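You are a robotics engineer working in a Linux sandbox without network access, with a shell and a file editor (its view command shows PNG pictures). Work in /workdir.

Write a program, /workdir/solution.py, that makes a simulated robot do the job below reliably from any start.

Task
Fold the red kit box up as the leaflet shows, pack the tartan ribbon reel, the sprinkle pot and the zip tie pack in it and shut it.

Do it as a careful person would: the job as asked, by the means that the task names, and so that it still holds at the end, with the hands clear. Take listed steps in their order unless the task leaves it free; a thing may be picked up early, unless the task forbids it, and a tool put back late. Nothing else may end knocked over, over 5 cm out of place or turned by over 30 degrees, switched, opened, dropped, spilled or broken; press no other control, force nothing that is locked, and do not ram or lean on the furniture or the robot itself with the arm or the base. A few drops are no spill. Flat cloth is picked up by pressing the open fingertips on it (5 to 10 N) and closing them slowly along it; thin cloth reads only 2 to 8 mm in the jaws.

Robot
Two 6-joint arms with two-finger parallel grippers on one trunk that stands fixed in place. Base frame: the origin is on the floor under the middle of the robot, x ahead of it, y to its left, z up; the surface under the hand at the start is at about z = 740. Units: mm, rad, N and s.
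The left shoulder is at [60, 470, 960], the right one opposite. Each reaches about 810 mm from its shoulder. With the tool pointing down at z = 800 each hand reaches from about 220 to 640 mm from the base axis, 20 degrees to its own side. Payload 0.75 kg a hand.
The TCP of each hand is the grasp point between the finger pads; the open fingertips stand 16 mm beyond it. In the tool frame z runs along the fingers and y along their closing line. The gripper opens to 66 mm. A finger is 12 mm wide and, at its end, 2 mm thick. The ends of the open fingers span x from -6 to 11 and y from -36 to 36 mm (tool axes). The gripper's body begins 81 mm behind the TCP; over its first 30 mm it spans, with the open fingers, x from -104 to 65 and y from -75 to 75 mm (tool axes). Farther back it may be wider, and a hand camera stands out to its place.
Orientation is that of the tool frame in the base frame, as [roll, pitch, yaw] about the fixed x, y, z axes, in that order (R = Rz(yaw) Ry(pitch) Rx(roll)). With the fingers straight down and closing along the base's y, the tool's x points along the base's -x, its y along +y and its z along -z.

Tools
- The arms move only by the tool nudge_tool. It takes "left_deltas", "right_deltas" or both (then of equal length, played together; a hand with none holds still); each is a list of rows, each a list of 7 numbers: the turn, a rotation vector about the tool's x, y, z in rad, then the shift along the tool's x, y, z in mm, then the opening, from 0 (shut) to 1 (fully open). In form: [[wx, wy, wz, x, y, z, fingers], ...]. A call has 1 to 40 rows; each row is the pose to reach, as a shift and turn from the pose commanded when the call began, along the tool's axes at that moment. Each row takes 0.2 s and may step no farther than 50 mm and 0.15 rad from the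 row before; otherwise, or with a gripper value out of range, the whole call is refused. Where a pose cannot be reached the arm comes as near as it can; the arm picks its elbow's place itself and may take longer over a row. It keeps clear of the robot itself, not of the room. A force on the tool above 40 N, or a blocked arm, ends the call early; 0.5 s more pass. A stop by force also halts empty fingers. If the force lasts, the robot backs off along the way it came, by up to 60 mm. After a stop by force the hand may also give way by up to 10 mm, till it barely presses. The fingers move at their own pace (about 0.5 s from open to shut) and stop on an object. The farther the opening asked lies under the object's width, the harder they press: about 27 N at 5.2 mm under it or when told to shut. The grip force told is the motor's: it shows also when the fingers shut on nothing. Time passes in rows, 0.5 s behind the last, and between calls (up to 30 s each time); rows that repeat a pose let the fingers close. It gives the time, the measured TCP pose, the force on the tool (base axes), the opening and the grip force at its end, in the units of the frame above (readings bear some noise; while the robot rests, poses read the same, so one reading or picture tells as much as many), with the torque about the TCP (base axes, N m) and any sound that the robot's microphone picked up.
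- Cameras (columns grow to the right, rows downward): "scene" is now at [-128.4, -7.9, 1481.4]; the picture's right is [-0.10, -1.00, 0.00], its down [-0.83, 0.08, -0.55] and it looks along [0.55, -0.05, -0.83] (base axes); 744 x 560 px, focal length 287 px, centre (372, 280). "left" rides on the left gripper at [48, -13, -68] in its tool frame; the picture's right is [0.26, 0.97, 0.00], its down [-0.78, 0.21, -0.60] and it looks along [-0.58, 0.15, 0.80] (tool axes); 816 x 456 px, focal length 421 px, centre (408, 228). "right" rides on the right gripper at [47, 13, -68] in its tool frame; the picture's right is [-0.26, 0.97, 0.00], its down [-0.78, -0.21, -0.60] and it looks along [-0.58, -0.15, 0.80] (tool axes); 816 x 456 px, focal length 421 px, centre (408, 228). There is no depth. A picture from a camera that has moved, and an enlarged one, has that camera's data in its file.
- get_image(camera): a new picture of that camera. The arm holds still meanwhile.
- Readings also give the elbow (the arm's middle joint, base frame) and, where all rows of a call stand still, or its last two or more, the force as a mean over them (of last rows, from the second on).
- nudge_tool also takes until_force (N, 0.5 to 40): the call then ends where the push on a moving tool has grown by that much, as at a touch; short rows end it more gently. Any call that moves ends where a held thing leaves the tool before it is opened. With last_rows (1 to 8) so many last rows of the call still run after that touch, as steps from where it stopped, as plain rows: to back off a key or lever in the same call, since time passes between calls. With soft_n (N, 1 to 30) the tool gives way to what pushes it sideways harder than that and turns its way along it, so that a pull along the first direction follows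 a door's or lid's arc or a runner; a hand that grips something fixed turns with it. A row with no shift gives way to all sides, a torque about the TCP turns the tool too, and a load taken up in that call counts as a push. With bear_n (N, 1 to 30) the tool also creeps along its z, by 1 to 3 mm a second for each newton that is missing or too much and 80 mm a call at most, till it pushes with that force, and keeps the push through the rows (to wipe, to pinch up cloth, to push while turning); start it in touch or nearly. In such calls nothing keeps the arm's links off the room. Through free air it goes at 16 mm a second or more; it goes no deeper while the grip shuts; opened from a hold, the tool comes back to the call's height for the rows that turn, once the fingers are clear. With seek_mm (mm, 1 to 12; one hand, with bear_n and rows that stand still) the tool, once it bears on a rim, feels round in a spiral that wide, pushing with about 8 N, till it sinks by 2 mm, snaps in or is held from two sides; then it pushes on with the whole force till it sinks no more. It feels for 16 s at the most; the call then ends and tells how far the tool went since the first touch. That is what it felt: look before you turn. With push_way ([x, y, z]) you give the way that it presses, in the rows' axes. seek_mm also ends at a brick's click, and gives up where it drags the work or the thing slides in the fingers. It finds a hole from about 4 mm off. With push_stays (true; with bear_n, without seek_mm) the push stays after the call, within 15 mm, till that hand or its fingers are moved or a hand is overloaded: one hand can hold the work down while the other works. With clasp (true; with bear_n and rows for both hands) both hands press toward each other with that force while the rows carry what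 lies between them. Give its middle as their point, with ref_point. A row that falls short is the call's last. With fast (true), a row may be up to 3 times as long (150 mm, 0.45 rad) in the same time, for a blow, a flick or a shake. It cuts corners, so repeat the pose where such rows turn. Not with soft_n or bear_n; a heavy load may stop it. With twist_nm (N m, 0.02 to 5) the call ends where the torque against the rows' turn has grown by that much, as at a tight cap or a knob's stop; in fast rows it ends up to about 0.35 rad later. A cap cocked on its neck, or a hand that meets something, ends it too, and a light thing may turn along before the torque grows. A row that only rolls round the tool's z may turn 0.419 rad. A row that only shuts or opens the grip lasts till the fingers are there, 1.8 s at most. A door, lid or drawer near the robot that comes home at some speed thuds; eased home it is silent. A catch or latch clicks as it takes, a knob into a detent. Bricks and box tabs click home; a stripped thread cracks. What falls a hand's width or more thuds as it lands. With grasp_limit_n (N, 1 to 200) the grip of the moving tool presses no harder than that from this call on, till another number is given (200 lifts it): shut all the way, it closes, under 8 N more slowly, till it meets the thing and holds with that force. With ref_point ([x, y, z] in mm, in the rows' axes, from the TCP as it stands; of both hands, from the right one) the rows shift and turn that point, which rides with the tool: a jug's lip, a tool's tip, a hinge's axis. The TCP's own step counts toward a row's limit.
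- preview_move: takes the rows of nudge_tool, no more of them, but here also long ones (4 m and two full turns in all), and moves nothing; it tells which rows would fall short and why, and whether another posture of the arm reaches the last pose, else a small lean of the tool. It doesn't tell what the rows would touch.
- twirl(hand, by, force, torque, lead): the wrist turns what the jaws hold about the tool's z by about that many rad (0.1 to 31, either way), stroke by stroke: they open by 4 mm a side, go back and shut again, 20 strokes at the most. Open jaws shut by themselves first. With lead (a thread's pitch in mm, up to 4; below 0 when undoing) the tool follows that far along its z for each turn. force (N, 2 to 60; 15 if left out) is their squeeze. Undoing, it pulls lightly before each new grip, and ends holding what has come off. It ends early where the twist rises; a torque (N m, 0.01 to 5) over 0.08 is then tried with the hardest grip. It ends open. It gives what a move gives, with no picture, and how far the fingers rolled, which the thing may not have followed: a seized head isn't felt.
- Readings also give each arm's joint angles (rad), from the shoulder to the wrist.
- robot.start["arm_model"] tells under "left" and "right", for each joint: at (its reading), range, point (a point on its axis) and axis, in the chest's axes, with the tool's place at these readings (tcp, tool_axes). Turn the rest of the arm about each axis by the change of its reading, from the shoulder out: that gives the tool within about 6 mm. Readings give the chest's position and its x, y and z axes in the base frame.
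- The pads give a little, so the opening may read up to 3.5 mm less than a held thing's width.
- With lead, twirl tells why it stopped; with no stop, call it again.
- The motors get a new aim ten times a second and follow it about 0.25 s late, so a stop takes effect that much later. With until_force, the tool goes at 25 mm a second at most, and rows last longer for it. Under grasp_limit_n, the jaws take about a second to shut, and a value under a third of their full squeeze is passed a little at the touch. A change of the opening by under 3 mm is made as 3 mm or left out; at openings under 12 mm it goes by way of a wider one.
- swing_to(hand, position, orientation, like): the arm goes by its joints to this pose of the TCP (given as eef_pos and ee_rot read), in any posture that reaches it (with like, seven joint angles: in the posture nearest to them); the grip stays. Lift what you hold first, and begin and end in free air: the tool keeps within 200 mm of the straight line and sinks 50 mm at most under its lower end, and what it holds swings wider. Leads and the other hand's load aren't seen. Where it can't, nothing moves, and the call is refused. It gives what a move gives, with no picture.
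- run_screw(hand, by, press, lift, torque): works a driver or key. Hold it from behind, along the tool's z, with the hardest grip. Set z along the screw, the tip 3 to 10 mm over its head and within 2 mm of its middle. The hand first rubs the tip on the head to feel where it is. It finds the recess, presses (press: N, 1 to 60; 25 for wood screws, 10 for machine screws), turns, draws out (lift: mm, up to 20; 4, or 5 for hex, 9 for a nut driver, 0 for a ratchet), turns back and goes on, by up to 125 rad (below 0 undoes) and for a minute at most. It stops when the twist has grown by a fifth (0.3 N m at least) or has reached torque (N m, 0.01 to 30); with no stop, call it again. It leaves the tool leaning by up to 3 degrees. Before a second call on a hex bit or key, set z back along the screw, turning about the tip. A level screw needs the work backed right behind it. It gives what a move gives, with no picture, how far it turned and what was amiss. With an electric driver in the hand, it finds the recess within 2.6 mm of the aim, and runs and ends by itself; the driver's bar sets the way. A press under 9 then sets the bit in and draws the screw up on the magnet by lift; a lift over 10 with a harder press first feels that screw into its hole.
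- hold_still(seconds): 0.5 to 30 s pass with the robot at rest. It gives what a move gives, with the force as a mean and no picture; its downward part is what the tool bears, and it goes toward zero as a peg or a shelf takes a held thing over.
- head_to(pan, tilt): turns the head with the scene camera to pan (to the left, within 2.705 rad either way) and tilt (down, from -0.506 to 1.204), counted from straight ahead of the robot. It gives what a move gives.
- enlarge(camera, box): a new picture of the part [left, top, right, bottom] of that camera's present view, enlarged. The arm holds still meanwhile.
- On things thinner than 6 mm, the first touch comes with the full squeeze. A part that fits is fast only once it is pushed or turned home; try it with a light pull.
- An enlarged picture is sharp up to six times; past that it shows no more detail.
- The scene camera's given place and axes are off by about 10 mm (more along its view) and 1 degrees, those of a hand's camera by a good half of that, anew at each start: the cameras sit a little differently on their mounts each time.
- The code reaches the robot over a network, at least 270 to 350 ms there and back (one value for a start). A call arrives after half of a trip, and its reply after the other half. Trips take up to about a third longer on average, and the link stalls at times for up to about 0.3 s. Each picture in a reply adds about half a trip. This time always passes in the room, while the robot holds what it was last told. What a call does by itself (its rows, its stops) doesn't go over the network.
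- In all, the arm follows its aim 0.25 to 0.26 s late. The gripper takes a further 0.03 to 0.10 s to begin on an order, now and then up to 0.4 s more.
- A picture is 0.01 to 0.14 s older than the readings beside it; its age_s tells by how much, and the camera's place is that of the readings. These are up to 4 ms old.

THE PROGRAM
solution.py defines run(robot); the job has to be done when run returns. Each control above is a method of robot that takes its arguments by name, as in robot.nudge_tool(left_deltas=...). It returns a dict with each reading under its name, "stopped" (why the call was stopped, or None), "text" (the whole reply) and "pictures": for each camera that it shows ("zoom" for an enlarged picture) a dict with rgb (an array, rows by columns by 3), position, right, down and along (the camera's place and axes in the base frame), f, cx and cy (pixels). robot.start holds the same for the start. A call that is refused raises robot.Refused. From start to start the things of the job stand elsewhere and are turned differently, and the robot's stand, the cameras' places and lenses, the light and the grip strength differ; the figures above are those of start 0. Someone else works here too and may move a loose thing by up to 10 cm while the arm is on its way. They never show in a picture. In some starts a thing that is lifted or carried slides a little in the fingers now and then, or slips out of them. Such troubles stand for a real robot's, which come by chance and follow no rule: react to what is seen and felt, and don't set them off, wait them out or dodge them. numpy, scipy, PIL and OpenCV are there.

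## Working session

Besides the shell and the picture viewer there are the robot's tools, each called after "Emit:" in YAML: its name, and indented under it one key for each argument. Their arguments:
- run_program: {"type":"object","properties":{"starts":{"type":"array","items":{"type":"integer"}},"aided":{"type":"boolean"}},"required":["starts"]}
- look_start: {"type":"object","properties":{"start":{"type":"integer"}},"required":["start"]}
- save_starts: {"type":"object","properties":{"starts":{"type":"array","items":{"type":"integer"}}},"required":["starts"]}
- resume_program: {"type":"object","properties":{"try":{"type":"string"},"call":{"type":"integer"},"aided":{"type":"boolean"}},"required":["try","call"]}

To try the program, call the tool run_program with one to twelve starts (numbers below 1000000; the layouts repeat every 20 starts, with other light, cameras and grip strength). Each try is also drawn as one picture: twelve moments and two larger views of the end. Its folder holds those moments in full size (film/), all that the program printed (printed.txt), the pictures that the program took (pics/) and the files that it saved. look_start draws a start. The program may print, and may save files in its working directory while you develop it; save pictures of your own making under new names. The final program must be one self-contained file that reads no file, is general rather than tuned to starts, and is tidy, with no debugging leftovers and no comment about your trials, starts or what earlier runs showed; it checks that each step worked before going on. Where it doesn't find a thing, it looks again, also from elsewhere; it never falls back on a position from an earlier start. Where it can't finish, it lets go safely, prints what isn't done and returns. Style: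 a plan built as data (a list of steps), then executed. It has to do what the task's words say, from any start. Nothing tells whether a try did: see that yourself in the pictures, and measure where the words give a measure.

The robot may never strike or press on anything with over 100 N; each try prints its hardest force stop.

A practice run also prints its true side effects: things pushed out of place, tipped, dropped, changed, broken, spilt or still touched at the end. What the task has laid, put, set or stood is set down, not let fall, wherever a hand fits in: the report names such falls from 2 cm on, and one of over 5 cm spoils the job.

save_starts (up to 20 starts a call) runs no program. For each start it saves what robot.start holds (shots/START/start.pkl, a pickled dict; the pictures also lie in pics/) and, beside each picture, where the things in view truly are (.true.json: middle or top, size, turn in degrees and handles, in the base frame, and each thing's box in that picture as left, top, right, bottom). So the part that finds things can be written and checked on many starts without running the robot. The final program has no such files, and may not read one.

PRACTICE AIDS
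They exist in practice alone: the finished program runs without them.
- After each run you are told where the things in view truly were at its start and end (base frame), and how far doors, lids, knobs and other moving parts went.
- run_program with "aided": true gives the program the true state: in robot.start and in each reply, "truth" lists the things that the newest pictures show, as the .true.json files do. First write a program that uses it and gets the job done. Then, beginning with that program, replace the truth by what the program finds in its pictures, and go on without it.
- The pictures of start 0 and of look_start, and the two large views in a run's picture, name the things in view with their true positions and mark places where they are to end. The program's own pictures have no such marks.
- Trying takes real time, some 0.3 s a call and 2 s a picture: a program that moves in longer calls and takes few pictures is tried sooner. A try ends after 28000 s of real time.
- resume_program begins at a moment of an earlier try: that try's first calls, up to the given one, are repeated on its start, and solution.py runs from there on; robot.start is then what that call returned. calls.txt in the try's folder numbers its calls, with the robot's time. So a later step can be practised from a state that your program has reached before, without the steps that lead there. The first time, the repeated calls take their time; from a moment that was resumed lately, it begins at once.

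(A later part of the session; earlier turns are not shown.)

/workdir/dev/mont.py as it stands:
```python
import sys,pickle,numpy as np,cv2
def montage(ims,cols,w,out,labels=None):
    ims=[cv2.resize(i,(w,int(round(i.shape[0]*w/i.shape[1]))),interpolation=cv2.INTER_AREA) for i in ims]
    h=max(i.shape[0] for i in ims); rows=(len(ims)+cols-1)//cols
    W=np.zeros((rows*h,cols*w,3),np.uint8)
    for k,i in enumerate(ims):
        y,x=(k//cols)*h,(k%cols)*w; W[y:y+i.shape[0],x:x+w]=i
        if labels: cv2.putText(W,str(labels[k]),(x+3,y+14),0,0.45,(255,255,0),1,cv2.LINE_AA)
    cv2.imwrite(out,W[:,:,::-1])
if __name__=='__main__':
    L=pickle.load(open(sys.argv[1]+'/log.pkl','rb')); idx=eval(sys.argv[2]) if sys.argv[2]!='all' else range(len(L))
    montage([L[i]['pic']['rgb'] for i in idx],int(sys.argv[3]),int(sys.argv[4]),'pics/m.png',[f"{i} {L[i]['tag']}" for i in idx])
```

```bash
cd /workdir; cat src/g_plan.py src/h_calib.py
```

```text
# ---------------------------------------------------------------------------- planning and moving
# A stroke is a list of keys in the box frame: a tool pose, the opening, the force to push
# with, the mm to go in a row and the rows to rest. A choice is one way to make a stroke.

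Key = namedtuple('Key', 'T gap push step rest', defaults=(NOTHING, 6, 0))
Choice = namedtuple('Choice', 'cost hand keys tag spheres', defaults=(None,))
ASIDE = {'left': pose(DOWN, (340, 260, 960)), 'right': pose(DOWN, (340, -380, 960))}
PARKED = {'left': pose(DOWN, (330, 480, 1000)), 'right': pose(DOWN, (330, -560, 1000))}


def key(R, point, touch, *rest, **named):
    """The key that has the tool's point touch at a point of the box frame."""
    return Key(pose(R, np.asarray(point, float) - R @ touch), *rest, **named)


def lifted(k, height, step=12):
    return k._replace(T=shifted(k.T, height * UP), push=NOTHING, step=step, rest=0)


def low_corner(R):
    """The x of the fingertip's edge that is lowest at this orientation."""
    return TIP_X[0] if R[2, 0] > 0.02 else TIP_X[1] if R[2, 0] < -0.02 else tip()[0]


def leaning(lean, toward, flip):
    """The tool leaning back toward a bearing, with the jaws across the lean."""
    way = np.array([cos(toward), sin(toward), 0])
    return frame(-way * tan(lean) - UP, flip * cross(UP, way))


def bearing(B, hand, spot):
    """The direction of the hand's shoulder from a spot, in the box frame."""
    d = apply(inv(B), SHOULDER[hand])[:2] - spot
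    return np.degrees(np.arctan2(d[1], d[0]))


def strain(q):
    """How awkward a posture is; infinite where it is of no use."""
    if margin(q) < 0.1 or q[2] < 0.5 or q[4] < 0.25:
        return np.inf
    excess = ((1.2 - q[2]) / 0.35, (0.55 - q[4]) / 0.2, (0.35 - margin(q)) / 0.2,
              (abs(q[3]) - 0.8) / 0.6)
    return sum(max(0, e) ** 2 for e in excess)


class Room:
    """What the hands keep clear of when the box stands at B, but for the things to touch."""

    def __init__(self, job, B, touch=(), least=4):
        self.B, self.least = B, least
        blocks = [b for name, b in {**job.things, **job.items}.items() if name not in touch]
        self.things = len(blocks)
        for name, F in zip(NAMES, places(job.angles)):
            corners = CORNERS[name]
            if name not in touch and apply(F, corners)[:, 2].max() > 6:
                blocks.append(Block(B @ F, corners.min(0), corners.max(0) + CARD * UP))
        self.poses, self.low, self.high = (np.array(column) for column in zip(*blocks))

    def distances(self, points):
        local = (points - self.poses[:, None, :3, 3]) @ self.poses[:, :3, :3]
        return block_distance(local, self.low[:, None], self.high[:, None]).min(1)

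    def box_gap(self, angles):
        return self.distances(box_points(self.B, angles))[:self.things].min()

    def hand_gap(self, hand, T, gap):
        points = apply(T, hand_points(hand, gap))
        return min(self.distances(points).min(), points[24:, 2].min() - TABLE)

    def rate(self, choice):
        """The choice with the cost of its postures added, or None if it cannot be made."""
        hand, keys = choice.hand, choice.keys[::max(1, len(choice.keys) // 8)] + choice.keys[-1:]
        postures, cost, gap = [], 0, np.inf
        for k in keys:
            q = ik(hand, self.B @ k.T)
            cost = max(cost, strain(q))
            if cost == np.inf or postures and np.abs(q - postures[-1]).max() > 2:
                return None
            postures.append(q)
        for k in keys:
            gap = min(gap, self.hand_gap(hand, self.B @ k.T, k.gap))
            if gap < self.least:
                return None
        return choice._replace(cost=choice.cost + cost + (max(0, 16 - gap) / 6) ** 2,
                               spheres=[(q, k.gap) for q, k in zip(postures, keys)])

    def rank(self, choices, count=60):
        best = sorted(filter(None, map(self.rate, choices)), key=lambda c: c.cost)[:count]
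        return [c._replace(spheres=np.concatenate([arm_spheres(c.hand, *s) for s in c.spheres]))
                for c in best]


def best_pair(first, second, mismatch=lambda a, b: 0):
    """The cheapest two choices that the two hands can make together: cost and the two."""
    best = (np.inf, None, None)
    for a, b in product(first, second):
        cost = a.cost + b.cost + mismatch(a.tag, b.tag)
        if a.hand != b.hand and cost < best[0]:
            gap = sphere_gap(a.spheres, b.spheres)
            cost += np.inf if gap < 6 else (max(0, 35 - gap) / 12) ** 2
            best = min(best, (cost, a, b), key=lambda option: option[0])
    return best


def route(job, hand, T, gap):
    """A free way to T, as the poses up and across, and those down."""
    room, other, start = Room(job, job.box), job.arms[OTHER[hand]].spheres(), job.arms[hand].goal()
    clear = 14 if job.calibrated else 30
    for vias, height in product(([], [ASIDE[hand]], [PARKED[hand]]),
                                (810, 840, 870, 910, 960, 1020, 1080)):
        ends = [shifted(E, max(0, height - E[2, 3]) * UP) for E in (start, *vias, T)]
        postures = [ik(hand, E) for E in ends]
        if any(margin(q) < 0.06 or q[2] < 0.3 for q in postures):
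            continue
        across = []
        for a, b in zip(postures, postures[1:]):
            n = max(np.abs(b - a).max() / 0.11, count_steps(fk(hand, a), fk(hand, b), 38, 0.125))
            across += list(np.linspace(a, b, int(n) + 2)[1:])
        least = min(clear, room.hand_gap(hand, ends[0], gap) - 1) if height > 900 else clear
        if all(room.hand_gap(hand, fk(hand, q), gap) > least
               and sphere_gap(arm_spheres(hand, q, gap), other) > 8 for q in across[:-1]):
            return (line(start, ends[0], 25, 0.1) + [fk(hand, q) for q in across],
                    line(ends[-1], T, 22, 0.1))
    raise Stuck(f'there is no free way for the {hand} hand')


def go(job, hand, T, gap, check=None):
    """Takes a hand through free air to T; check is called before it comes down."""
    arm = job.arms[hand]
    if np.abs(arm.solve(T) - arm.q).max() < 0.06:
        return stroke(job, hand, [Key(inv(job.box) @ T, gap, step=8)])
    across, down = route(job, hand, T, max(gap, arm.gap))
    path = [(P, arm.gap if k < 2 else gap, NOTHING) for k, P in enumerate(across + down)]
    arm.trim = np.zeros(6)
    if check:
        job.play({hand: path[:len(across)]})
        check()
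        path = path[len(across):]
    job.play({hand: path})


def reach(job, hand, keys, check=None):
    go(job, hand, job.box @ keys[0].T, keys[0].gap, check)


def strokes(job, keys, **options):
    """Takes each hand through its keys, all in the same time."""
    paths = {}
    for hand in keys:
        arm = job.arms[hand]
        arm.trim, path = np.zeros(6), [(arm.goal(), arm.gap, arm.push)]
        for k in keys[hand]:
            (A, gap, push), T, force = path[-1], job.box @ k.T, job.box[:3, :3] @ k.push
            n = max(count_steps(A, T, k.step, k.step / 90), int(norm(force - push) / 6 + .99))
            path += [(between(A, T, t), gap + (k.gap - gap) * t, push + (force - push) * t)
                     for t in np.minimum(np.arange(1, n + 1 + k.rest) / n, 1)]
        paths[hand] = path[1:]
    n = max(map(len, paths.values()))
    job.play({hand: [path[int(np.ceil((k + 1) * len(path) / n)) - 1] for k in range(n)]
              for hand, path in paths.items()}, **options)


def stroke(job, hand, keys, **options):
    strokes(job, {hand: keys}, **options)


def present(job, hand):
    """The key that a hand is at."""
    arm = job.arms[hand]
    return Key(inv(job.box) @ arm.goal(), arm.gap, job.box[:3, :3].T @ arm.push)


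def shortfall(job, hand):
    """By how much the fingertips have fallen short of their goal, in the box frame."""
    goal, there = apply(job.arms[hand].goal(), tip()), apply(job.where(hand), tip())
    return job.box[:3, :3].T @ (goal - there)


def settle(job, hand, tolerance=2, tries=2):
    """Leans on the joints until the hand is where it is meant to be."""
    arm = job.arms[hand]
    for _ in range(tries):
        if norm(shortfall(job, hand)) < tolerance:
            break
        arm.trim = np.clip(arm.trim + arm.q - job.joints(hand), -.05, .05)
        job.play({hand: [(arm.goal(), arm.gap, arm.push)] * 2})


def let_go(job, *hands):
    """Eases off whichever of the hands is pressing, and lifts it."""
    for hand in hands:
        if norm(job.arms[hand].push) > 0:
            k = present(job, hand)
            stroke(job, hand, [lifted(k, 0), lifted(k, 25)])


def park(job, *hands):
    let_go(job, *hands)
    for hand in sorted(hands, key=lambda h: -job.arms[h].goal()[2, 3]):
        if count_steps(job.arms[hand].goal(), PARKED[hand], 20, 0.2) > 1:
            go(job, hand, PARKED[hand], job.arms[hand].gap)


def back_off(job):
    """Frees both hands after a mishap and brings them to their parking places."""
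    for hand, arm in job.arms.items():
        k = Key(inv(job.box) @ job.where(hand), max(arm.gap, 30), rest=2)
        if job.where(hand)[2, 3] < 980:
            out = k._replace(T=shifted(k.T, -45 * k.T[:3, 2]), step=9, rest=0)
            for keys in ([k, out], [k, lifted(k, 45)], [k]):
                try:
                    stroke(job, hand, keys, grasp_limit_n=200)
                    break
                except Stuck:
                    arm.q = job.joints(hand)
    for hand in SIGN:
        try:
            park(job, hand)
        except Stuck:
            job.arms[hand].q = job.joints(hand)
        job.swing(hand, PARKED[hand])


def measure(job, worker, guesses, needed):
    """Looks at creases, and moves the hands out of the view if it has to."""
    for hands in ((), (worker,), tuple(SIGN)):
        park(job, *hands)
        try:
            if set(needed) <= job.look(guesses):
                return
        except Stuck:
            if len(hands) == 2:
                raise
    raise Stuck(f'the {" and ".join(needed)} cannot be made out')


# ---------------------------------------------------------------------------- holding and sliding

def press_keys(R, spot, gap, force, level=CARD):
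    touch = (low_corner(R), 0, TIP_Z)
    return [key(R, (*spot, level + 19), touch, gap), key(R, (*spot, level + 1), touch, gap),
            key(R, (*spot, level), touch, gap, -force * UP)]


def holds(job, B, hands, spots, force):
    """The ways to hold the box down with open fingertips at one of the spots."""
    room, found = Room(job, B), []
    for hand, spot in product(hands, spots):
        found += room.rank([
            Choice((lean / 45) ** 2, hand,
                   press_keys(leaning(lean, bearing(B, hand, spot) + swing, flip), spot, 60, force),
                   spot)
            for lean, swing, flip in product((12, 24, 34, 44), (-45, -20, 0, 25), (1, -1))], 14)
    return sorted(found, key=lambda choice: choice.cost)


def make_way(job, choice):
    """Takes the other hand off if it stands where this choice needs room."""
    other = OTHER[choice.hand]
    let_go(job, *SIGN)
    if sphere_gap(job.arms[other].spheres(), choice.spheres) < 30:
        go(job, other, ASIDE[other], job.arms[other].gap)


def hold_down(job, hold):
    make_way(job, hold)
    reach(job, hold.hand, hold.keys, job.check_box)
    stroke(job, hold.hand, hold.keys[1:3])
    job.check_box()


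def slide(job, goal):
    """Slides the box over the table under the fingertips of both hands."""
    way, room = line(np.eye(4), inv(job.box) @ goal, 25, 0.1), Room(job, job.box)
    reaches = {'left': (-30, -65) + (-130, -180) * int(job.angles['front wall'] < 5),
               'right': (30, 65) + (130, 230) * int(job.angles['back wall'] < 5)}
    ranked, arrived = [], Room(job, goal)
    for hand, ys in reaches.items():
        choices = []
        for spot, lean, swing, flip in product(product((-55, 0, 55), ys), (6, 20, 35, 45),
                                               (-45, 0, 45), (1, -1)):
            R = leaning(lean, bearing(job.box, hand, spot) + swing, flip)
            choices.append(Choice((lean / 30) ** 2 - abs(spot[1]) / 150, hand,
                                  press_keys(R, spot, 0, 11), spot))
        ranked.append(room.rank(filter(None, map(arrived.rate, choices)), 40))
    _, *pair = best_pair(*ranked)
    if pair[0] is None:
        raise Stuck('the hands find no place from which to slide the box')
    make_way(job, pair[0])
    for choice in pair:
        reach(job, choice.hand, choice.keys, job.check_box if choice is pair[1] else None)
    strokes(job, {choice.hand: choice.keys[1:] for choice in pair})
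    for _ in range(3):
        strokes(job, {hand: [k._replace(T=M @ k.T, step=12) for M in way]
                      for hand in SIGN for k in [present(job, hand)]})
        job.box = goal
        job.look()
        if count_steps(job.box, goal, 4, 0.02) == 1:
            break
        way = line(np.eye(4), inv(job.box) @ goal, 25, 0.1)
    eased = {hand: k._replace(T=shifted(k.T, -shortfall(job, hand) * (1, 1, 0)))
             for hand in SIGN for k in [present(job, hand)]}
    strokes(job, {hand: [k._replace(push=k.push / 2), lifted(k, 0), lifted(k, 25)]
                  for hand, k in eased.items()})


def arrange(job, home, planner, later={}, ease=1.5, enough=9):
    """Gives the planner's choices, after sliding the box near home if that serves them.

    later holds crease angles that also need room; ease is what it is worth not to slide.
    """
    def remoteness(B):
        turned = (heading(B) - home[2] + 180) % 360 - 180
        return (((B[0, 3] - home[0]) / 28) ** 2 + ((B[1, 3] - home[1]) / 70) ** 2
                + (turned / 7) ** 2)

    def clearance(B):
        room = Room(job, B)
        return min(room.box_gap(job.angles), room.box_gap({**job.angles, **later}))

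    plan = planner(job.box) if clearance(job.box) > 3 else (np.inf,)
    best, goal, tried = plan[0] + remoteness(job.box) - ease, None, 0
    grid = product(range(-90, 31, 15), range(-170, 31, 10), (-20, -10, 0, 10))
    for B in sorted((on_table(*np.add(home, step)) for step in grid), key=remoteness):
        if remoteness(B) > best - (plan[0] if plan[0] < enough else 0) or tried > 24:
            break
        if clearance(B) > 10:
            other, tried = planner(B), tried + 1
            if other[0] + remoteness(B) < best:
                plan, best, goal = other, other[0] + remoteness(B), B
    if goal is not None:
        slide(job, goal)
        plan = planner(job.box)
    if plan[0] == np.inf:
        raise Stuck('the hands find no postures for it')
    return plan[1:]


def with_holder(job, work, touch, hands, spots, force, mismatch=lambda a, b: 0, least=4):
    """A planner for a stroke of one hand while the other holds the box down."""
    def planner(B):
        ranked = Room(job, B, touch, least).rank(work(B) if callable(work) else work)
        helpers = [hand for hand in hands if any(choice.hand != hand for choice in ranked)]
        return best_pair(ranked, holds(job, B, helpers, spots, force), mismatch)
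    return planner


# ---------------------------------------------------------------------------- calibration

Sighting = namedtuple('Sighting', 'view points pixels normals')
LOOSE = np.array([.03, .03, .06, 25, 25, 15])


def misfit(sighting, camera):
    view, points, pixels, normals = sighting
    return ((view.project(camera, points) - pixels) * normals).sum(1)


def finger_sighting(view, mount, gap, reach):
    """The outline of the two dark fingers in a picture of their hand's camera."""
    points, normals = [], []
    for side in (1, -1):
        corners = np.array([(x, side * (gap / 2 + y), TIP_Z - d) for d in (0, 38)
                            for x in (TIP_X[0] - .365 * d, TIP_X[1] + .194 * d)
                            for y in (.103 * d - .19, 1.56 + .459 * d)])
        pixels = view.project(mount, corners)
        hull = cv2.convexHull(np.float32(pixels), returnPoints=False)[:, 0]
        for a, b in zip(hull, np.roll(hull, -1)):
            n = int(min(norm(pixels[b] - pixels[a]) / 3, 25)) * (min(a, b) < 4)
            normal = unit((pixels[b] - pixels[a])[::-1] * (1, -1))
            points += [corners[a] + (corners[b] - corners[a]) * (k + .5) / n for k in range(n)]
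            normals += [normal * np.sign(normal @ (pixels[a] - pixels.mean(0)))] * n
    points, normals = np.array(points), np.array(normals)
    pixels = view.project(mount, points)
    light = sample(view.rgb.max(2), pixels[:, None]
                   + np.arange(-reach - 4, reach + 4.5)[:, None] * normals[:, None])
    good = (light[:, :-6] < 70) & (light[:, 6:] > light[:, :-6] + 45)
    offset, found = peaks(light[:, 4:-2] - light[:, 2:-4], good, 4 * reach)
    found &= view.inside(pixels, reach)
    pixels = pixels + offset[:, None] * normals
    return Sighting(view, points[found], pixels[found], normals[found])


def fit_mount(arm, shots):
    """Finds how the camera truly sits on its hand, from (view, opening) pairs."""
    x, spread = np.zeros(6), np.repeat((.012, 4), 3)
    for reach in (30, 14, 6, 3):
        seen = [finger_sighting(view, arm.told_mount @ twist(x), gap, reach) for view, gap in shots]

        def errors(x):
            return np.concatenate([misfit(s, arm.told_mount @ twist(x)) for s in seen] + [x / spread])
        x = least_squares(errors, x, x_scale=spread, loss='cauchy', f_scale=reach / 4).x
    arm.mount = arm.told_mount @ twist(x)


def fit_arms(job, sightings, rough):
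    """Finds the blank's place and the arms' joint offsets from (hand, joints, sighting)."""
    spread = np.r_[15, 15, 1.7, np.tile([.02] * 6 + [.005, .005, .001, 2, 2, 1], 2)]

    def unpack(x):
        box = on_table(*(x[:3] + (rough[0, 3], rough[1, 3], heading(rough))))
        return box, {hand: (y[:6], twist(y[6:])) for hand, y in zip(SIGN, x[3:].reshape(2, 12))}

    def errors(x):
        box, arms = unpack(x)
        return np.concatenate([
            misfit(s, inv(box) @ fk(hand, q + arms[hand][0]) @ arms[hand][1] @ job.arms[hand].mount)
            * np.sqrt(12 / len(s.points)) for hand, q, s in sightings] + [0.7 * x / spread])

    solution = least_squares(errors, 0 * spread, x_scale=spread, loss='soft_l1')
    job.box, arms = unpack(solution.x)
    for hand, arm in job.arms.items():
        arm.offsets, arm.tool = arms[hand]
    return np.sqrt((solution.fun ** 2).sum() / 12 / len(sightings))


def vantage_points(job, hand, count=8):
    """Varied poses from which the hand's camera sees much of the blank's outline."""
    random, room = np.random.default_rng(job.attempt), Room(job, job.box, least=35)
    outline, found = box_points(job.box, FLAT), []
    for _ in range(6000):
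        R = turn(UP, random.uniform(0, 360)) @ turn(X, random.uniform(0, 35))
        R = R @ turn(UP, random.uniform(0, 360)) @ DOWN
        T = pose(R, random.uniform((-130, -200, 70), (130, 200, 170)))
        seen = apply(inv(job.box @ T @ job.arms[hand].mount), outline)
        u, v = (seen[:, :2] / np.maximum(seen[:, 2:], 1)).T
        shown = (np.abs(u) < .95) & (v > -.53) & (v < np.where(np.abs(u) < .3, .53, -.28))
        choice = shown.sum() > 40 and room.rate(Choice(0, hand, [Key(T, FULL_GAP)], None))
        if choice and choice.cost < 2.5 and margin(ik(hand, job.box @ shifted(T, 70 * UP))) > 0.2:
            found.append((job.box @ T, ik(hand, job.box @ T)))
            if len(found) == 60:
                break
    if len(found) < count:
        raise Stuck(f'the {hand} hand cannot look at the blank')
    known, chosen = np.eye(6) * 1e-3, []
    for _ in range(count):
        gains = [J.T @ J for J in (jacobian(hand, q) * np.repeat((1, .1), 3)[:, None]
                                   for _, q in found)]
        best = int(np.argmax([np.linalg.slogdet(known + gain)[1] for gain in gains]))
        known += gains[best]
        chosen.append(found.pop(best))
    return [T for T, _ in sorted(chosen, key=lambda pair: pair[1][5])]


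def find_blank(job):
    """Finds the flat blank, turning the head if need be; gives its view and the camera over it."""
    pan, tilt = job.reply['head pan, tilt']
    for turned in (None, (0, 0.95), (0.5, 0.95), (-0.5, 0.95), (pan, tilt)):
        if turned:
            job.call('head_to', pan=float(turned[0]), tilt=float(turned[1]))
        for B in search(job.overview(), FLAT, (400, -100), range(0, 360, 5)):
            view = job.zoom(box_points(B, FLAT), 12)
            fit = view.refine(inv(B) @ view.camera, FLAT, LOOSE, 0, (40, 24, 12, 6, 3, 3))
            if fit.share > 0.7:
                B = view.camera @ inv(fit.camera)
                job.box = on_table(B[0, 3], B[1, 3], heading(B))
                return view, fit.camera
    raise Stuck('the flat blank is not to be seen')


def set_scene_camera(job, view, over_box):
    """Corrects the scene camera so that it sees the blank where that is known to be."""
    correction = inv(view.camera) @ job.box @ over_box
    job.scene_mount = job.scene_mount @ correction
    job.scene.camera, view.camera = job.scene.camera @ correction, view.camera @ correction


def survey(job):
    """Finds the things around the box that hands and box have to keep clear of."""
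    view = job.overview()
    for name, shape, xs, ys, least in (('leaflet', LEAFLET, (430, 780), (-480, 230), 0.45),
                                       ('tray', TRAY, (260, 660), (-80, 480), 0.6)):
        block, merit = find_bright(view, shape, xs, ys)
        if merit > least:
            job.things[name] = block
    locate_items(job)


def calibrate(job):
    """Finds the blank, and from its outline the errors of both arms and all three cameras."""
    for hand in SIGN:
        job.swing(hand, PARKED[hand])
    view, over_box = find_blank(job)
    set_scene_camera(job, view, over_box)
    survey(job)
    rough, sightings, error = job.box, [], np.inf
    for hand in ('right', 'left'):
        arm, shots = job.arms[hand], []
        for k, T in enumerate(vantage_points(job, hand)):
            go(job, hand, T, 40 if k % 2 else FULL_GAP)
            job.wait(0.6)
            shots.append((job.hand_view(hand), job.reading(hand, 'opening')))
            if k in (1, 7):
                fit_mount(arm, shots)
            shot, camera = shots[-1][0], inv(job.box) @ job.where(hand) @ arm.mount
            fit = shot.refine(camera, FLAT, 2 * LOOSE, 0, (70, 45, 25, 12, 6, 4))
            if fit.share > 0.75:
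                edges = shot.match(shot.edges(fit.camera, FLAT), 3)
                sightings.append((hand, job.joints(hand),
                                  Sighting(shot, edges.point, edges.pixel, edges.normal)))
                error = fit_arms(job, sightings, rough)
        park(job, hand)
        if sum(seen[0] == hand for seen in sightings) < 5:
            raise Stuck(f'the {hand} camera saw too little of the blank')
    set_scene_camera(job, view, over_box)
    before = job.box
    job.look()
    if count_steps(before, job.box, 2.5, 0.012) > 1 or error > 2.5:
        raise Moved('the blank did not lie still')
    job.calibrated = True
    survey(job)
```

```bash
cd /workdir; cat dev/moves.py dev/e17.py dev/lid.py dev/ld.py
```

```text
def corner(R):
    """The x of the fingertip's lower corner."""
    return -2.84 if R[2,0]>0.02 else 7.06 if R[2,0]<-0.02 else 2.1
def scooper(u,lean,flip,tilt=4.5):
    """Key maker for the finger whose inner face pushes an edge that points along u."""
    R=frame(-u*tan(tilt)-np.cross(UP,u)*tan(lean)-UP,flip*u)
    return lambda p,push=(0,0,0),step=6,gap=62,rest=0:key(R,[p[0],p[1],max(p[2],-1)],[corner(R),flip*gap/2,15.6],gap,push,step,rest)
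def crack_keys(K,c,u,L,force,top):
    """Lifts a flat panel's edge by friction until its crease keeps a little of the bend."""
    def at(a,step):
        e=np.cos(np.radians(a))*u+np.sin(np.radians(a))*UP; n=np.sin(np.radians(-a))*u+np.cos(np.radians(a))*UP
        return K(c+L*e-2.3*n,-force*(1-a/120)*e+min(1,a/13)*230/L*n,step)
    p=c+L*u-2.5*UP; high=p+7*u+(L*np.sin(np.radians(top))+4)*UP
    keys=[K(high),K(p+7*u,-3*UP,5,rest=1),K(p,-force/2*u-3*UP,2),K(p,-force*u-2*UP,2),at(1.5,.5)]+[at(a,L/22) for a in np.linspace(6,top,4)]
    return keys,[keys[-1]._replace(push=keys[-1].push/4),K(high,step=8)]
def crack(g,h,make,force):
    for attempt in range(4):
        keys,back=make(force+2*attempt); reach(g,h,keys); stroke(g,h,keys[1:]); felt=g.r[h+'_grasp_force']; print('   felt',felt,miss(g,h).round(1),end=' '); stroke(g,h,back); truth(g,'cracked')
        if felt>0.8: return
    raise Stuck('the edge slips off the finger')
def behind(F,p,u,depth):
    """Fingertip place and push that hold a panel (pose F, edge point p, flat direction u) from its outer side."""
    e=F[:3,:3]@u; n=F[:3,2]; steep=e@u<0.1
    return apply(F,p)-depth*(e if steep else UP+0.1*u),n if steep else -u
def side_keys(name,y,lean,flip,later,force=18,now=0,top=147):
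    s=1 if name=='right' else -1; u=np.array([s,0,0.]); K=scooper(u,s*lean,flip)
    at=lambda a:behind(frames({**FLAT,name+' side':a})[name+' side'],[s*146.6,later,0],u,11)
    keys=[K([s*153.6,later,30]),K([s*153.6,later,-1],-2*UP,5,rest=1),K([s*146.6,later,-1],-8*u-UP,3)] if now<25 else[K(at(now)[0]+10*u+z*UP,gap=44) for z in(36,0)]
    for a,push in((20,9),(30,8),(45,7),(60,6),(75,6),(90,6),(105,7),(120,8),(135,8),(top,9)):
        p,n=at(a); keys+=[K(p,push*n,5,62-a/6)]*(a>now)
    return *crack_keys(K,np.array([s*96.4,y,1.5]),u,50.2,force,32),keys,[K(at(a)[0],step=10,gap=40) for a in(125,100,78)]+[K([s*116,later,66],step=10,gap=40)]
def fold_side(g,name,top=147):
    s=1 if name=='right' else -1; skip=[name+n for n in(' side',' front ear',' back ear')]; ys=(-80,-40,0,40,80)
    tags=[(h,(y,lean*SIGN[h],flip,np.clip(y+on*SIGN[h],-85,85))) for h,y,lean,flip,on in product(SIGN,ys,(0,4,8),(1,-1),(0,45))]
    work=[(h,sum(side_keys(name,*t),[]),(t[1]/3)**2+abs(t[3]-t[0])/60,t) for h,t in tags]
    w,hold=best_pair(ranked(g,work,skip,least=2,count=80),holds(g,SIGN,[(-s*x,y) for y in ys for x in(45,)],21),lambda w,h:((w[0]-h[0][1])/20)**2)
    press(g,hold); h=w[1]
    if g.A[name+' side']<3: crack(g,h,lambda force:side_keys(name,*w[3],force)[:2],18)
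    over,back=side_keys(name,*w[3],now=g.A[name+' side'],top=top)[2:]
    reach(g,h,over); stroke(g,h,over[1:]); settle(g,h,2,2); g.call('hold_still',seconds=12); truth(g,'  deep'); stroke(g,h,back); truth(g,name+' side'); let_go(g,hold[1])
def ear_keys(g,h,name,end,first,last,lean,flip,top=147):
    s=1 if name=='right' else -1; e=1 if end=='back' else -1; start=g.A[f'{name} {end} ear']
    way=lambda a:np.array([-s*np.sin(np.radians(a)),e*np.cos(np.radians(a)),0])
    home=unit(([s*96,e*98,0]-apply(inv(g.B),shoulder(h)))*[1,1,0])*tan(lean)
    def K(a,z=0,step=7,rest=0):
        yaw=np.interp(a,(10,120),(first,last)); off=np.radians(max(a,0)-yaw); slope=0.38 if flip*s*e*off>0 else 0.23
        n=way(max(a,0)+90); R=frame(home+n*max(0,0.14+slope*abs(np.sin(off))-home@n)-UP,-flip*way(yaw+90))
        return key(R,np.array([s*96.4,e*98.3,z+12])+42*way(a)-3*way(a+90),tip(58,flip),58,step=step,rest=rest)
    return [K(start-20,56),K(start-20,5)]+[K(a,np.interp(a,(50,top),(5,-3))) for a in np.linspace(start,top,10)]+[K(top,-4,rest=20),K(120,-6),K(95,-8),K(66,-8),K(66,56,12)]
def bearing(g,h,p):
    d=(inv(g.B)@[*shoulder(h),1])[:2]-p; return np.degrees(np.arctan2(d[1],d[0]))
def fold_ear(g,name,end):
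    skip=[name+' side',f'{name} {end} ear']; work=[]; e=1 if end=='back' else -1; s=1 if name=='right' else -1
    work=[(h,ear_keys(g,h,name,end,*t),abs(t[1]-75)/30+(t[2]/25)**2,t) for h in SIGN for t in product((0,20),(60,75,88),(0,20,35),(1,-1))]
    w,hold=best_pair(ranked(g,work,skip),holds(g,SIGN,[(0,-e*y) for y in(0,50)]+[(-s*30,-e*50)],7))
    press(g,hold); reach(g,w[1],w[2]); stroke(g,w[1],w[2][1:-4]); truth(g,'  deep'); stroke(g,w[1],w[2][-4:]); truth(g,f'{name} {end} ear'); let_go(g,hold[1])
ROLL=('front wall','wall top','inner wall')
def roll(*a): return frames({**FLAT,**dict(zip(ROLL,a))})['inner wall']
def front_keys(x,lean,flip):
    u=np.array([0,-1.,0]); K=scooper(u,lean,flip); end=210.5 if 35<abs(x)<71 else 207.5
    keys=[K([x,-end-9,40]),K([x,-end-9,-1],-3*UP,6,rest=1),K([x,-end,-1],-8*u-2*UP,2)]
    for a,depth,force,step in(((3,1,1),1,9,2),((10,5,4),2,9,4),((22,14,8),4,7,6),((40,24,10),8,5,7),((56,30,10),12,4,7),((68,36,10),14,4,7)):
        p,n=behind(roll(*a),[x,-end,0],u,depth+end-207.5); keys.append(K(p,force*n+1.5*UP,step))
    back=[K(behind(roll(*a),[x,-end,0],u,14)[0],step=12) for a in((45,26,6),(26,20,2),(12,14,0))]
    return keys,back+[K([x,-end-12,50],step=12)]
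def jaws(a,b,side,flip,push=(0,0,0),step=5,squeeze=0,rest=0):
    """Key with the two fingertips at a and b, the tool leaning to the side about the line between them."""
    a=np.array(a,float); b=np.array(b,float); y=unit(b-a); R=turn(y,side)@frame(-UP,y)
    R=turn(y,side)@frame(-UP+y*y[2],flip*y); return key(R,(a+b)/2,tip(0),max(0,np.linalg.norm(b-a)-squeeze),push,step,rest)
def on(a,r,x): return apply(roll(*a),[x,-159.5-r,0])
def tuck_keys(x,side,flip):
    keys=[]
    def K(b,lean,gap,push=(0,0,0),step=6): return jaws(b-gap*np.array([0,np.cos(np.radians(lean)),np.sin(np.radians(lean))]),b,side,flip,push,step)
    keys+=[K(np.array([x,-216,z]),22,.5,step=9) for z in(70,14)]
    for a,r,lean,gap,f in(((5,25,0),30,28,.5,1),((25,30,0),30,38,30,2),((45,38,0),32,45,54,2),((65,42,2),36,45,54,2),((83,46,4),38,45,54,2),((86,56,8),35,35,52,3),((84,64,16),32,22,54,4),((83,70,28),32,12,56,6)):
        keys.append(K(on(a,r,x),lean,gap,f*unit(roll(*a)[:3,2]-UP)))
    for y,z,dz,f in((-66,37,2,7),(-66,24,3,7),(-66,12,3,7),(-66,3,3,5),(-80,3,2,1),(-92,3,1,0)): keys.append(jaws([x,-105,z+dz],[x,y,z],side,flip,[0,0,-f],step=4))
    return keys+[keys[-1]._replace(gap=0,rest=5)],[keys[-1]._replace(gap=30,rest=2),keys[-1]._replace(gap=30,T=lifted(keys[-1].T,62),step=12)]
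def fold_front(g):
    skip=list(ROLL)+[n for n in FLAT if 'front ear' in n]; xs=(-20,0,20,53,80)
    work=[('left',sum(front_keys(*t),[]),(t[1]/4)**2+(t[0]/60)**2,t) for t in product(xs,(0,4,8),(1,-1))]
    w,hold=best_pair(ranked(g,work,skip),holds(g,['right'],[(x,y) for x in(0,20,45) for y in(30,65)],15),lambda w,h:((w[0]-h[0][0])/20)**2)
    press(g,hold); truth(g,'held'); K,back=front_keys(*w[3])
    for attempt in range(3):
        reach(g,'left',K)
        for a,b in((1,2),(2,3),(3,5),(5,9)): stroke(g,'left',K[a:b]); print('  ',b,miss(g,'left').round(1),g.r['left_grasp_force'],end='')
        stroke(g,'left',back); print(); truth(g,'front up')
        if g.A['front wall']+g.A['wall top']>20: break
    g.mark('up')
def tuck(g):
    K,out=tuck_keys(0,0,-1); reach(g,'left',K)
    for a,b in((1,10),(10,11),(11,12),(12,13),(13,14),(14,15),(15,16),(16,17)): stroke(g,'left',K[a:b]); print(b,miss(g,'left').round(1),g.r['left_opening'],g.r['left_grasp_force'],end=' '); truth(g,'')
    g.mark('pinched')
    stroke(g,'left',out); truth(g,'tucked'); let_go(g,'right'); print(miss(g,'left'),miss(g,'right'))
def drag(g,goal):
    D=inv(g.B)@goal; mid=[between(np.eye(4),D,t) for t in np.linspace(0,1,steps(np.eye(4),D,12,.04)+1)[1:]]; work={h:[] for h in SIGN}
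    for h,spots in(('left',[(x,-y) for x in(-60,0,60) for y in(70,130,180)]),('right',[(x,y) for x in(-60,0,60) for y in(70,130,230)])):
        for p in spots:
            if p[1]<-100 and g.A['front wall']>5 or p[1]>100 and g.A['back wall']>5: continue
            d=(inv(g.B)@[*shoulder(h),1])[:2]-p; home=np.degrees(np.arctan2(d[1],d[0]))
            for lean,swing,flip in product((6,20,35),(-45,0,45),(1,-1)):
                K=hold_keys(leaning(lean,home+swing,flip),p,0,11); K+=[K[-1]._replace(T=M@K[-1].T,step=30) for M in mid]
                work[h].append((h,K,(lean/30)**2-abs(p[1])/200,(p,lean,swing,flip)))
    pair=best_pair(ranked(g,work['left']),ranked(g,work['right'])); K={o[1]:o[2] for o in pair}
    for h in K: reach(g,h,K[h])
    together(g,{h:k[1:3] for h,k in K.items()}); together(g,{h:k[3:] for h,k in K.items()})
    together(g,{h:[k[-1]._replace(push=k[-1].push*f,rest=1) for f in(.5,0)]+[k[-1]._replace(T=lifted(k[-1].T,25),push=np.zeros(3),step=10)] for h,k in K.items()})
    g.B=goal; truth(g,'dragged')
def run(robot):
    g=restore(robot); a=g.arm['left']
    try:
        for n in(6,4,3,2):
            g.play({'left':[a.goal()]*10},grasp_limit_n=n); print(n,g.r['left_opening'],g.r['left_grasp_force'],end=' '); truth(g,'')
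        stroke(g,'left',tuck_keys(0,0,-1)[1][:1]); truth(g,'open')
        stroke(g,'left',tuck_keys(0,0,-1)[1][1:],grasp_limit_n=200); truth(g,'out')
        K=[k._replace(T=lifted(k.T,51)) for k in hold_keys(jaws([0,-105,3],[0,-92,3],0,-1).T[:3,:3]@rz(0),(0,-98.5),0,18)]
        stroke(g,'left',[K[0]._replace(rest=3)]); stroke(g,'left',K[1:]); print(tipbox(g,'left')); truth(g,'pressed'); let_go(g,'left'); let_go(g,'right'); truth(g,'done'); g.mark('front')
    except Stuck as e: print('STUCK',e)
    finally: g.save()
BACK=('back wall','lid','lid flap')
LIDDED=BACK+('left lid wing','right lid wing')
def chain(*a): return frames({**FLAT,**dict(zip(BACK,a))})
def lift_keys(x,lean,flip,force=11,top=30):
    u=np.array([0,1.,0]); K=scooper(u,lean,flip); c=np.array([x,152.7,1.5]); keys=crack_keys(K,c,u,236.3,force,top)[0][:4]
    way=lambda a:np.array([0,np.cos(np.radians(a)),np.sin(np.radians(a))])
    keys[0]=K(c+243*u+40*UP)
    keys+=[K(c+236*way(a)-2.3*way(a+90),-force*way(a)+way(a+90),min(9,1+3*a)) for a in(.3,1,3,*np.linspace(7,top,8))]
    return keys,[K(c+236*way(top-8),-2*way(top),9),K(c+260*way(top-12),step=9)]
def raise_keys(g,x,lean,flip,top=30):
    K=scooper(np.array([0,1.,0]),lean,flip,35); z=K([0,0,0]).T[:3,2]; edge=apply(frames(g.A)['lid flap'],[x,389,0])
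    def at(t,depth=45,step=11,rest=0):
        F=chain(min(t,90),max(t-90,0),0)['lid flap']; return K(apply(F,[x,389,0])+depth*(z if t<55 else -F[:3,1]),step=step,rest=rest)
    low=np.array([x,edge[1],max(edge[2]-25,-1)]); first=np.degrees(np.arcsin(min(1,(edge[2]+40)/287)))
    keys=[K(low+[0,22,50]),K(low+[0,22,0],-2*UP,rest=1),K(low-[0,18,0],-2*UP)]+[at(t) for t in np.linspace(first,90+top,11)]
    return keys+[keys[-1]._replace(rest=15)],[at(t,step=16) for t in np.linspace(90+top,45,7)[1:]]+[at(45,-25,16)]
def raise_lid(g):
    work=[('right',sum(lift_keys(*t),[]),(t[1]/4)**2+(t[0]/60)**2,t) for t in product((0,-30,30),(0,4,-4),(1,-1))]
    w,hold=best_pair(ranked(g,work,LIDDED),holds(g,['left'],[(x,y) for x in(0,30) for y in(-40,-60)],21),lambda w,h:((w[0]-h[0][0])/20)**2)
    press(g,hold); truth(g,'held'); K,back=lift_keys(*w[3]); reach(g,'right',K)
    for a,b in((1,12),(12,15)): stroke(g,'right',K[a:b]); print(g.r['right_grasp_force'],end=' '); truth(g,str(b))
    stroke(g,'right',back); truth(g,'lifted')
    t=ranked(g,[('right',sum(raise_keys(g,*t),[]),(t[1]/15)**2+(t[0]/60)**2,t) for t in product((0,-30,30),(0,12,-12),(1,-1))],LIDDED)[0]; print(t[0],t[3])
    K,back=raise_keys(g,*t[3]); reach(g,'right',K)
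    for a,b in((1,5),(5,7),(7,9),(9,11),(11,13),(13,15)): stroke(g,'right',K[a:b]); truth(g,str(b))
    stroke(g,'right',back); truth(g,'raised')
def grip_key(g,name,angle,p,way,flip,gap,back=0,A={},step=7,rest=0):
    """Key that has the fingers on both faces of a panel, pointing along way, with the tips at p of the flat blank."""
    way=np.array(way,float); k=key(frame(way,flip*UP),np.array([*p,1.5])-back*way,tip(0),gap,step=step,rest=rest)
    return k._replace(T=frames({**g.A,**A,name:angle})[name]@k.T)
def wing_keys(g,side,flip,tilt,top=160):
    s=1 if side=='right' else -1; name=side+' lid wing'; now=g.A[name]; rest=.63*top-5
    K=lambda a,gap,back=0,**kw:grip_key(g,name,a,(s*121,308),(-s*tan(np.interp(a,(40,140),(10,tilt))),-1,0),flip,gap,back,**kw)
    return [K(now,44,50),K(now,44),K(now,0,rest=3)]+[K(a,0,step=9) for a in np.linspace(now,top,11)[1:]],[K(a,0,step=8) for a in np.linspace(top,rest,5)[1:]]+[K(rest,20,rest=2),K(rest,20,50,step=12)]
def fold_wing(g,side):
    t=ranked(g,[('right',sum(wing_keys(g,side,*t),[]),0,t) for t in product((1,-1),(30,))],LIDDED)[0]; print(t[0],t[3])
    K,back=wing_keys(g,side,*t[3]); reach(g,'right',K); stroke(g,'right',K[1:]); print(g.r['right_opening'],miss(g,'right').round(),end=' '); truth(g,'deep')
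    g.call('hold_still',seconds=15)
    for k in back[:3]:
        stroke(g,'right',[k]); print(g.r['right_joint angles'],(g.arm['right'].q).round(2),g.r['right_wrist_force'],g.r['right_torque'],end=' '); truth(g,'back')
    stroke(g,'right',back[3:]); truth(g,side+' wing')
def flap_keys(g,x,flip,low,top=105):
    now=g.A['lid flap']; rest=.63*top-8
    def K(a,gap,back=0,**kw):
        k=np.interp(a,(20,top),(1,low)); return grip_key(g,'lid flap',a,(x,366),(0,-1,0),flip,gap,back,{n:k*g.A[n] for n in BACK[:2]},**kw)
    return [K(now,44,50),K(now,44),K(now,0,rest=3)]+[K(a,0,step=9) for a in np.linspace(now,top,9)[1:]],[K(a,0,step=12) for a in np.linspace(top,rest,4)[1:]]+[K(rest,36,rest=2),K(rest,36,45,step=12)]
def fold_flap(g):
    R=ranked(g,[('right',sum(flap_keys(g,*t),[]),(1-t[2])*3+abs(t[0])/40,t) for t in product((0,-30,30),(1,-1),(1,.8,.6,.4))],LIDDED); t=R[0]; print(t[0],t[3])
    K,back=flap_keys(g,*t[3]); reach(g,'right',K); stroke(g,'right',K[1:]); print(g.r['right_opening'],miss(g,'right').round(),end=' '); truth(g,'deep')
    stroke(g,'right',back); truth(g,'flap')
def pusher(lean,toward,flip,gap=0):
    """Key maker for both fingertips together."""
    R=leaning(lean,toward,flip); return lambda p,push=(0,0,0),step=9,rest=0:key(R,p,tip(0),gap,push,step,rest)
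def shut_keys(g,x,lean,toward,flip):
    K=pusher(lean,toward,flip); b,l=g.A['back wall'],g.A['lid']
    def at(b,l,s,off=0,force=0,**kw):
        F=chain(b,l,0)['lid']; return K(apply(F,[x,152.7+s,-3-off]),force*F[:3,2],**kw)
    keys=[at(b,l,172,30),at(b,l,172,10)]+[at(b+(68-b)*t,l+(32-l)*t,172) for t in(.25,.5,.75,1)]+[at(76,32,120,0,1),at(86,32,65,0,2),at(90,36,60,0,3,step=5)]
    return keys+[at(90,l,60,0,3,step=3) for l in(45,55,63,72)],[at(90,l,60,0,f,step=2) for l,f in((72,8),(78,9),(86,12))]
def tuck_flap_keys(g,x,lean,toward,flip):
    K=pusher(lean,toward,flip,40); now=g.A['lid flap']; edge=lambda a:apply(chain(90,72,a)['lid flap'],[x,389,0])
    keys=[K(edge(now)+[0,-22,-8]),K(edge(now)+[0,-6,-12])]+[K(edge(a)+[0,0,-12],(0,7,0),4) for a in np.linspace(now+5,85,3)]
    return keys+[K([x,-88,58],(0,6,0),4)],[K([x,-104,62],step=6),K([x,-110,85])]
def shut(g):
    let_go(g,'left')
    t=ranked(g,[('left',[k._replace(T=lifted(k.T,51.5)) for k in hold_keys(leaning(lean,toward,flip),(x,-98.5),40,15)],abs(lean-40)/10+abs(toward+90)/20+abs(x)/40,(x,lean,toward,flip)) for x,lean,toward,flip in product((0,),(32,40,48),(-90,-80),(1,-1))],ROLL+('left front ear','right front ear'))
    t=[o for o in t if o[2][0].T[2,0]>0][0]; print(t[0],t[3]); press(g,t)
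    r=ranked(g,[('right',sum(shut_keys(g,*t),[]),abs(t[1]-48)/10+abs(t[2]-90)/30,t) for t in product((0,),(40,48,55),(90,70,50),(1,-1))],LIDDED); r=[o for o in r if o[2][0].T[2,0]>0][0]; print(r[0],r[3])
    K,down=shut_keys(g,*r[3]); reach(g,'right',K)
    for a,b in((1,6),(6,9),(9,11),(11,13)): stroke(g,'right',K[a:b]); print(miss(g,'right').round(),end=' '); truth(g,str(b))
    g.mark('ajar'); let_go(g,'left',6); F,out=tuck_flap_keys(g,0,30,*t[3][2:]); stroke(g,'left',[F[0]._replace(T=F[0].T@pose(np.eye(3),[0,0,0]))._replace(T=pose(F[0].T[:3,:3],F[0].T[:3,3]*[1,1,0]+[0,0,78])),*F[:2]])
    together(g,{'left':F[2:],'right':down[:1]}); print(miss(g,'left').round(),end=' '); truth(g,'flap pushed')
    stroke(g,'right',down[1:]); truth(g,'down'); stroke(g,'left',out); truth(g,'out')
    P=[k._replace(T=lifted(k.T,51.5)) for k in hold_keys(leaning(30,*t[3][2:]),(0,-78),40,20)]; stroke(g,'left',[P[0]._replace(T=lifted(P[0].T,10)),*P[1:]]); truth(g,'pressed')
    let_go(g,'right'); let_go(g,'left'); g.call('hold_still',seconds=5); truth(g,'end')
import os,glob,pickle,time,sys,json
os.chdir('/workdir')
for _f in sorted(glob.glob('src/[a-y]_*.py')): exec(compile(open(_f).read(),_f,'exec'))
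np.set_printoptions(suppress=True,linewidth=200,precision=2)
sys.path.insert(0,'dev')
from mont import montage
def tname(n): return n[12:].replace('lid flap','flap').replace('lid wing','wing')
def ab(n): return ''.join(w[0] for w in n.split())
def truth_state(truth,A,B):
    A=dict(A); T={tname(t['name']):t for t in truth if t['name'].startswith('red kit box')}
    for n,t in T.items():
        if 'now' in t: A[n]=t['now']
    ns=[n for n in T if n in FLAT and 'wing' not in n and 'ear' not in n]
    P=np.array([apply(place(n,A),PANELS[n].hinge) for n in ns]+[[0,0,1.5]]*('' in T)); Q=np.array([T[n]['pivot'] for n in ns]+([T['']['centre']] if '' in T else []))
    if len(P)>1: B=on_table(*least_squares(lambda x:(apply(on_table(*x),P)-Q)[:,:2].ravel(),[*B[:2,3],heading(B)]).x)
    return A,B,[n for n in T if n in FLAT]
def draw(v,camera,A,reach=3):
    im=np.uint8(v.rgb).copy(); im[v.hidden>0,2]+=60; e=v.edges(camera,A); _,good,shown=v.profiles(e,reach)
    for p,g,s in zip(e.pixel,good.any(1),shown): cv2.circle(im,(int(p[0]),int(p[1])),1,(0,255,0) if g else (255,255,0) if s else (0,128,255),-1)
    return im
```

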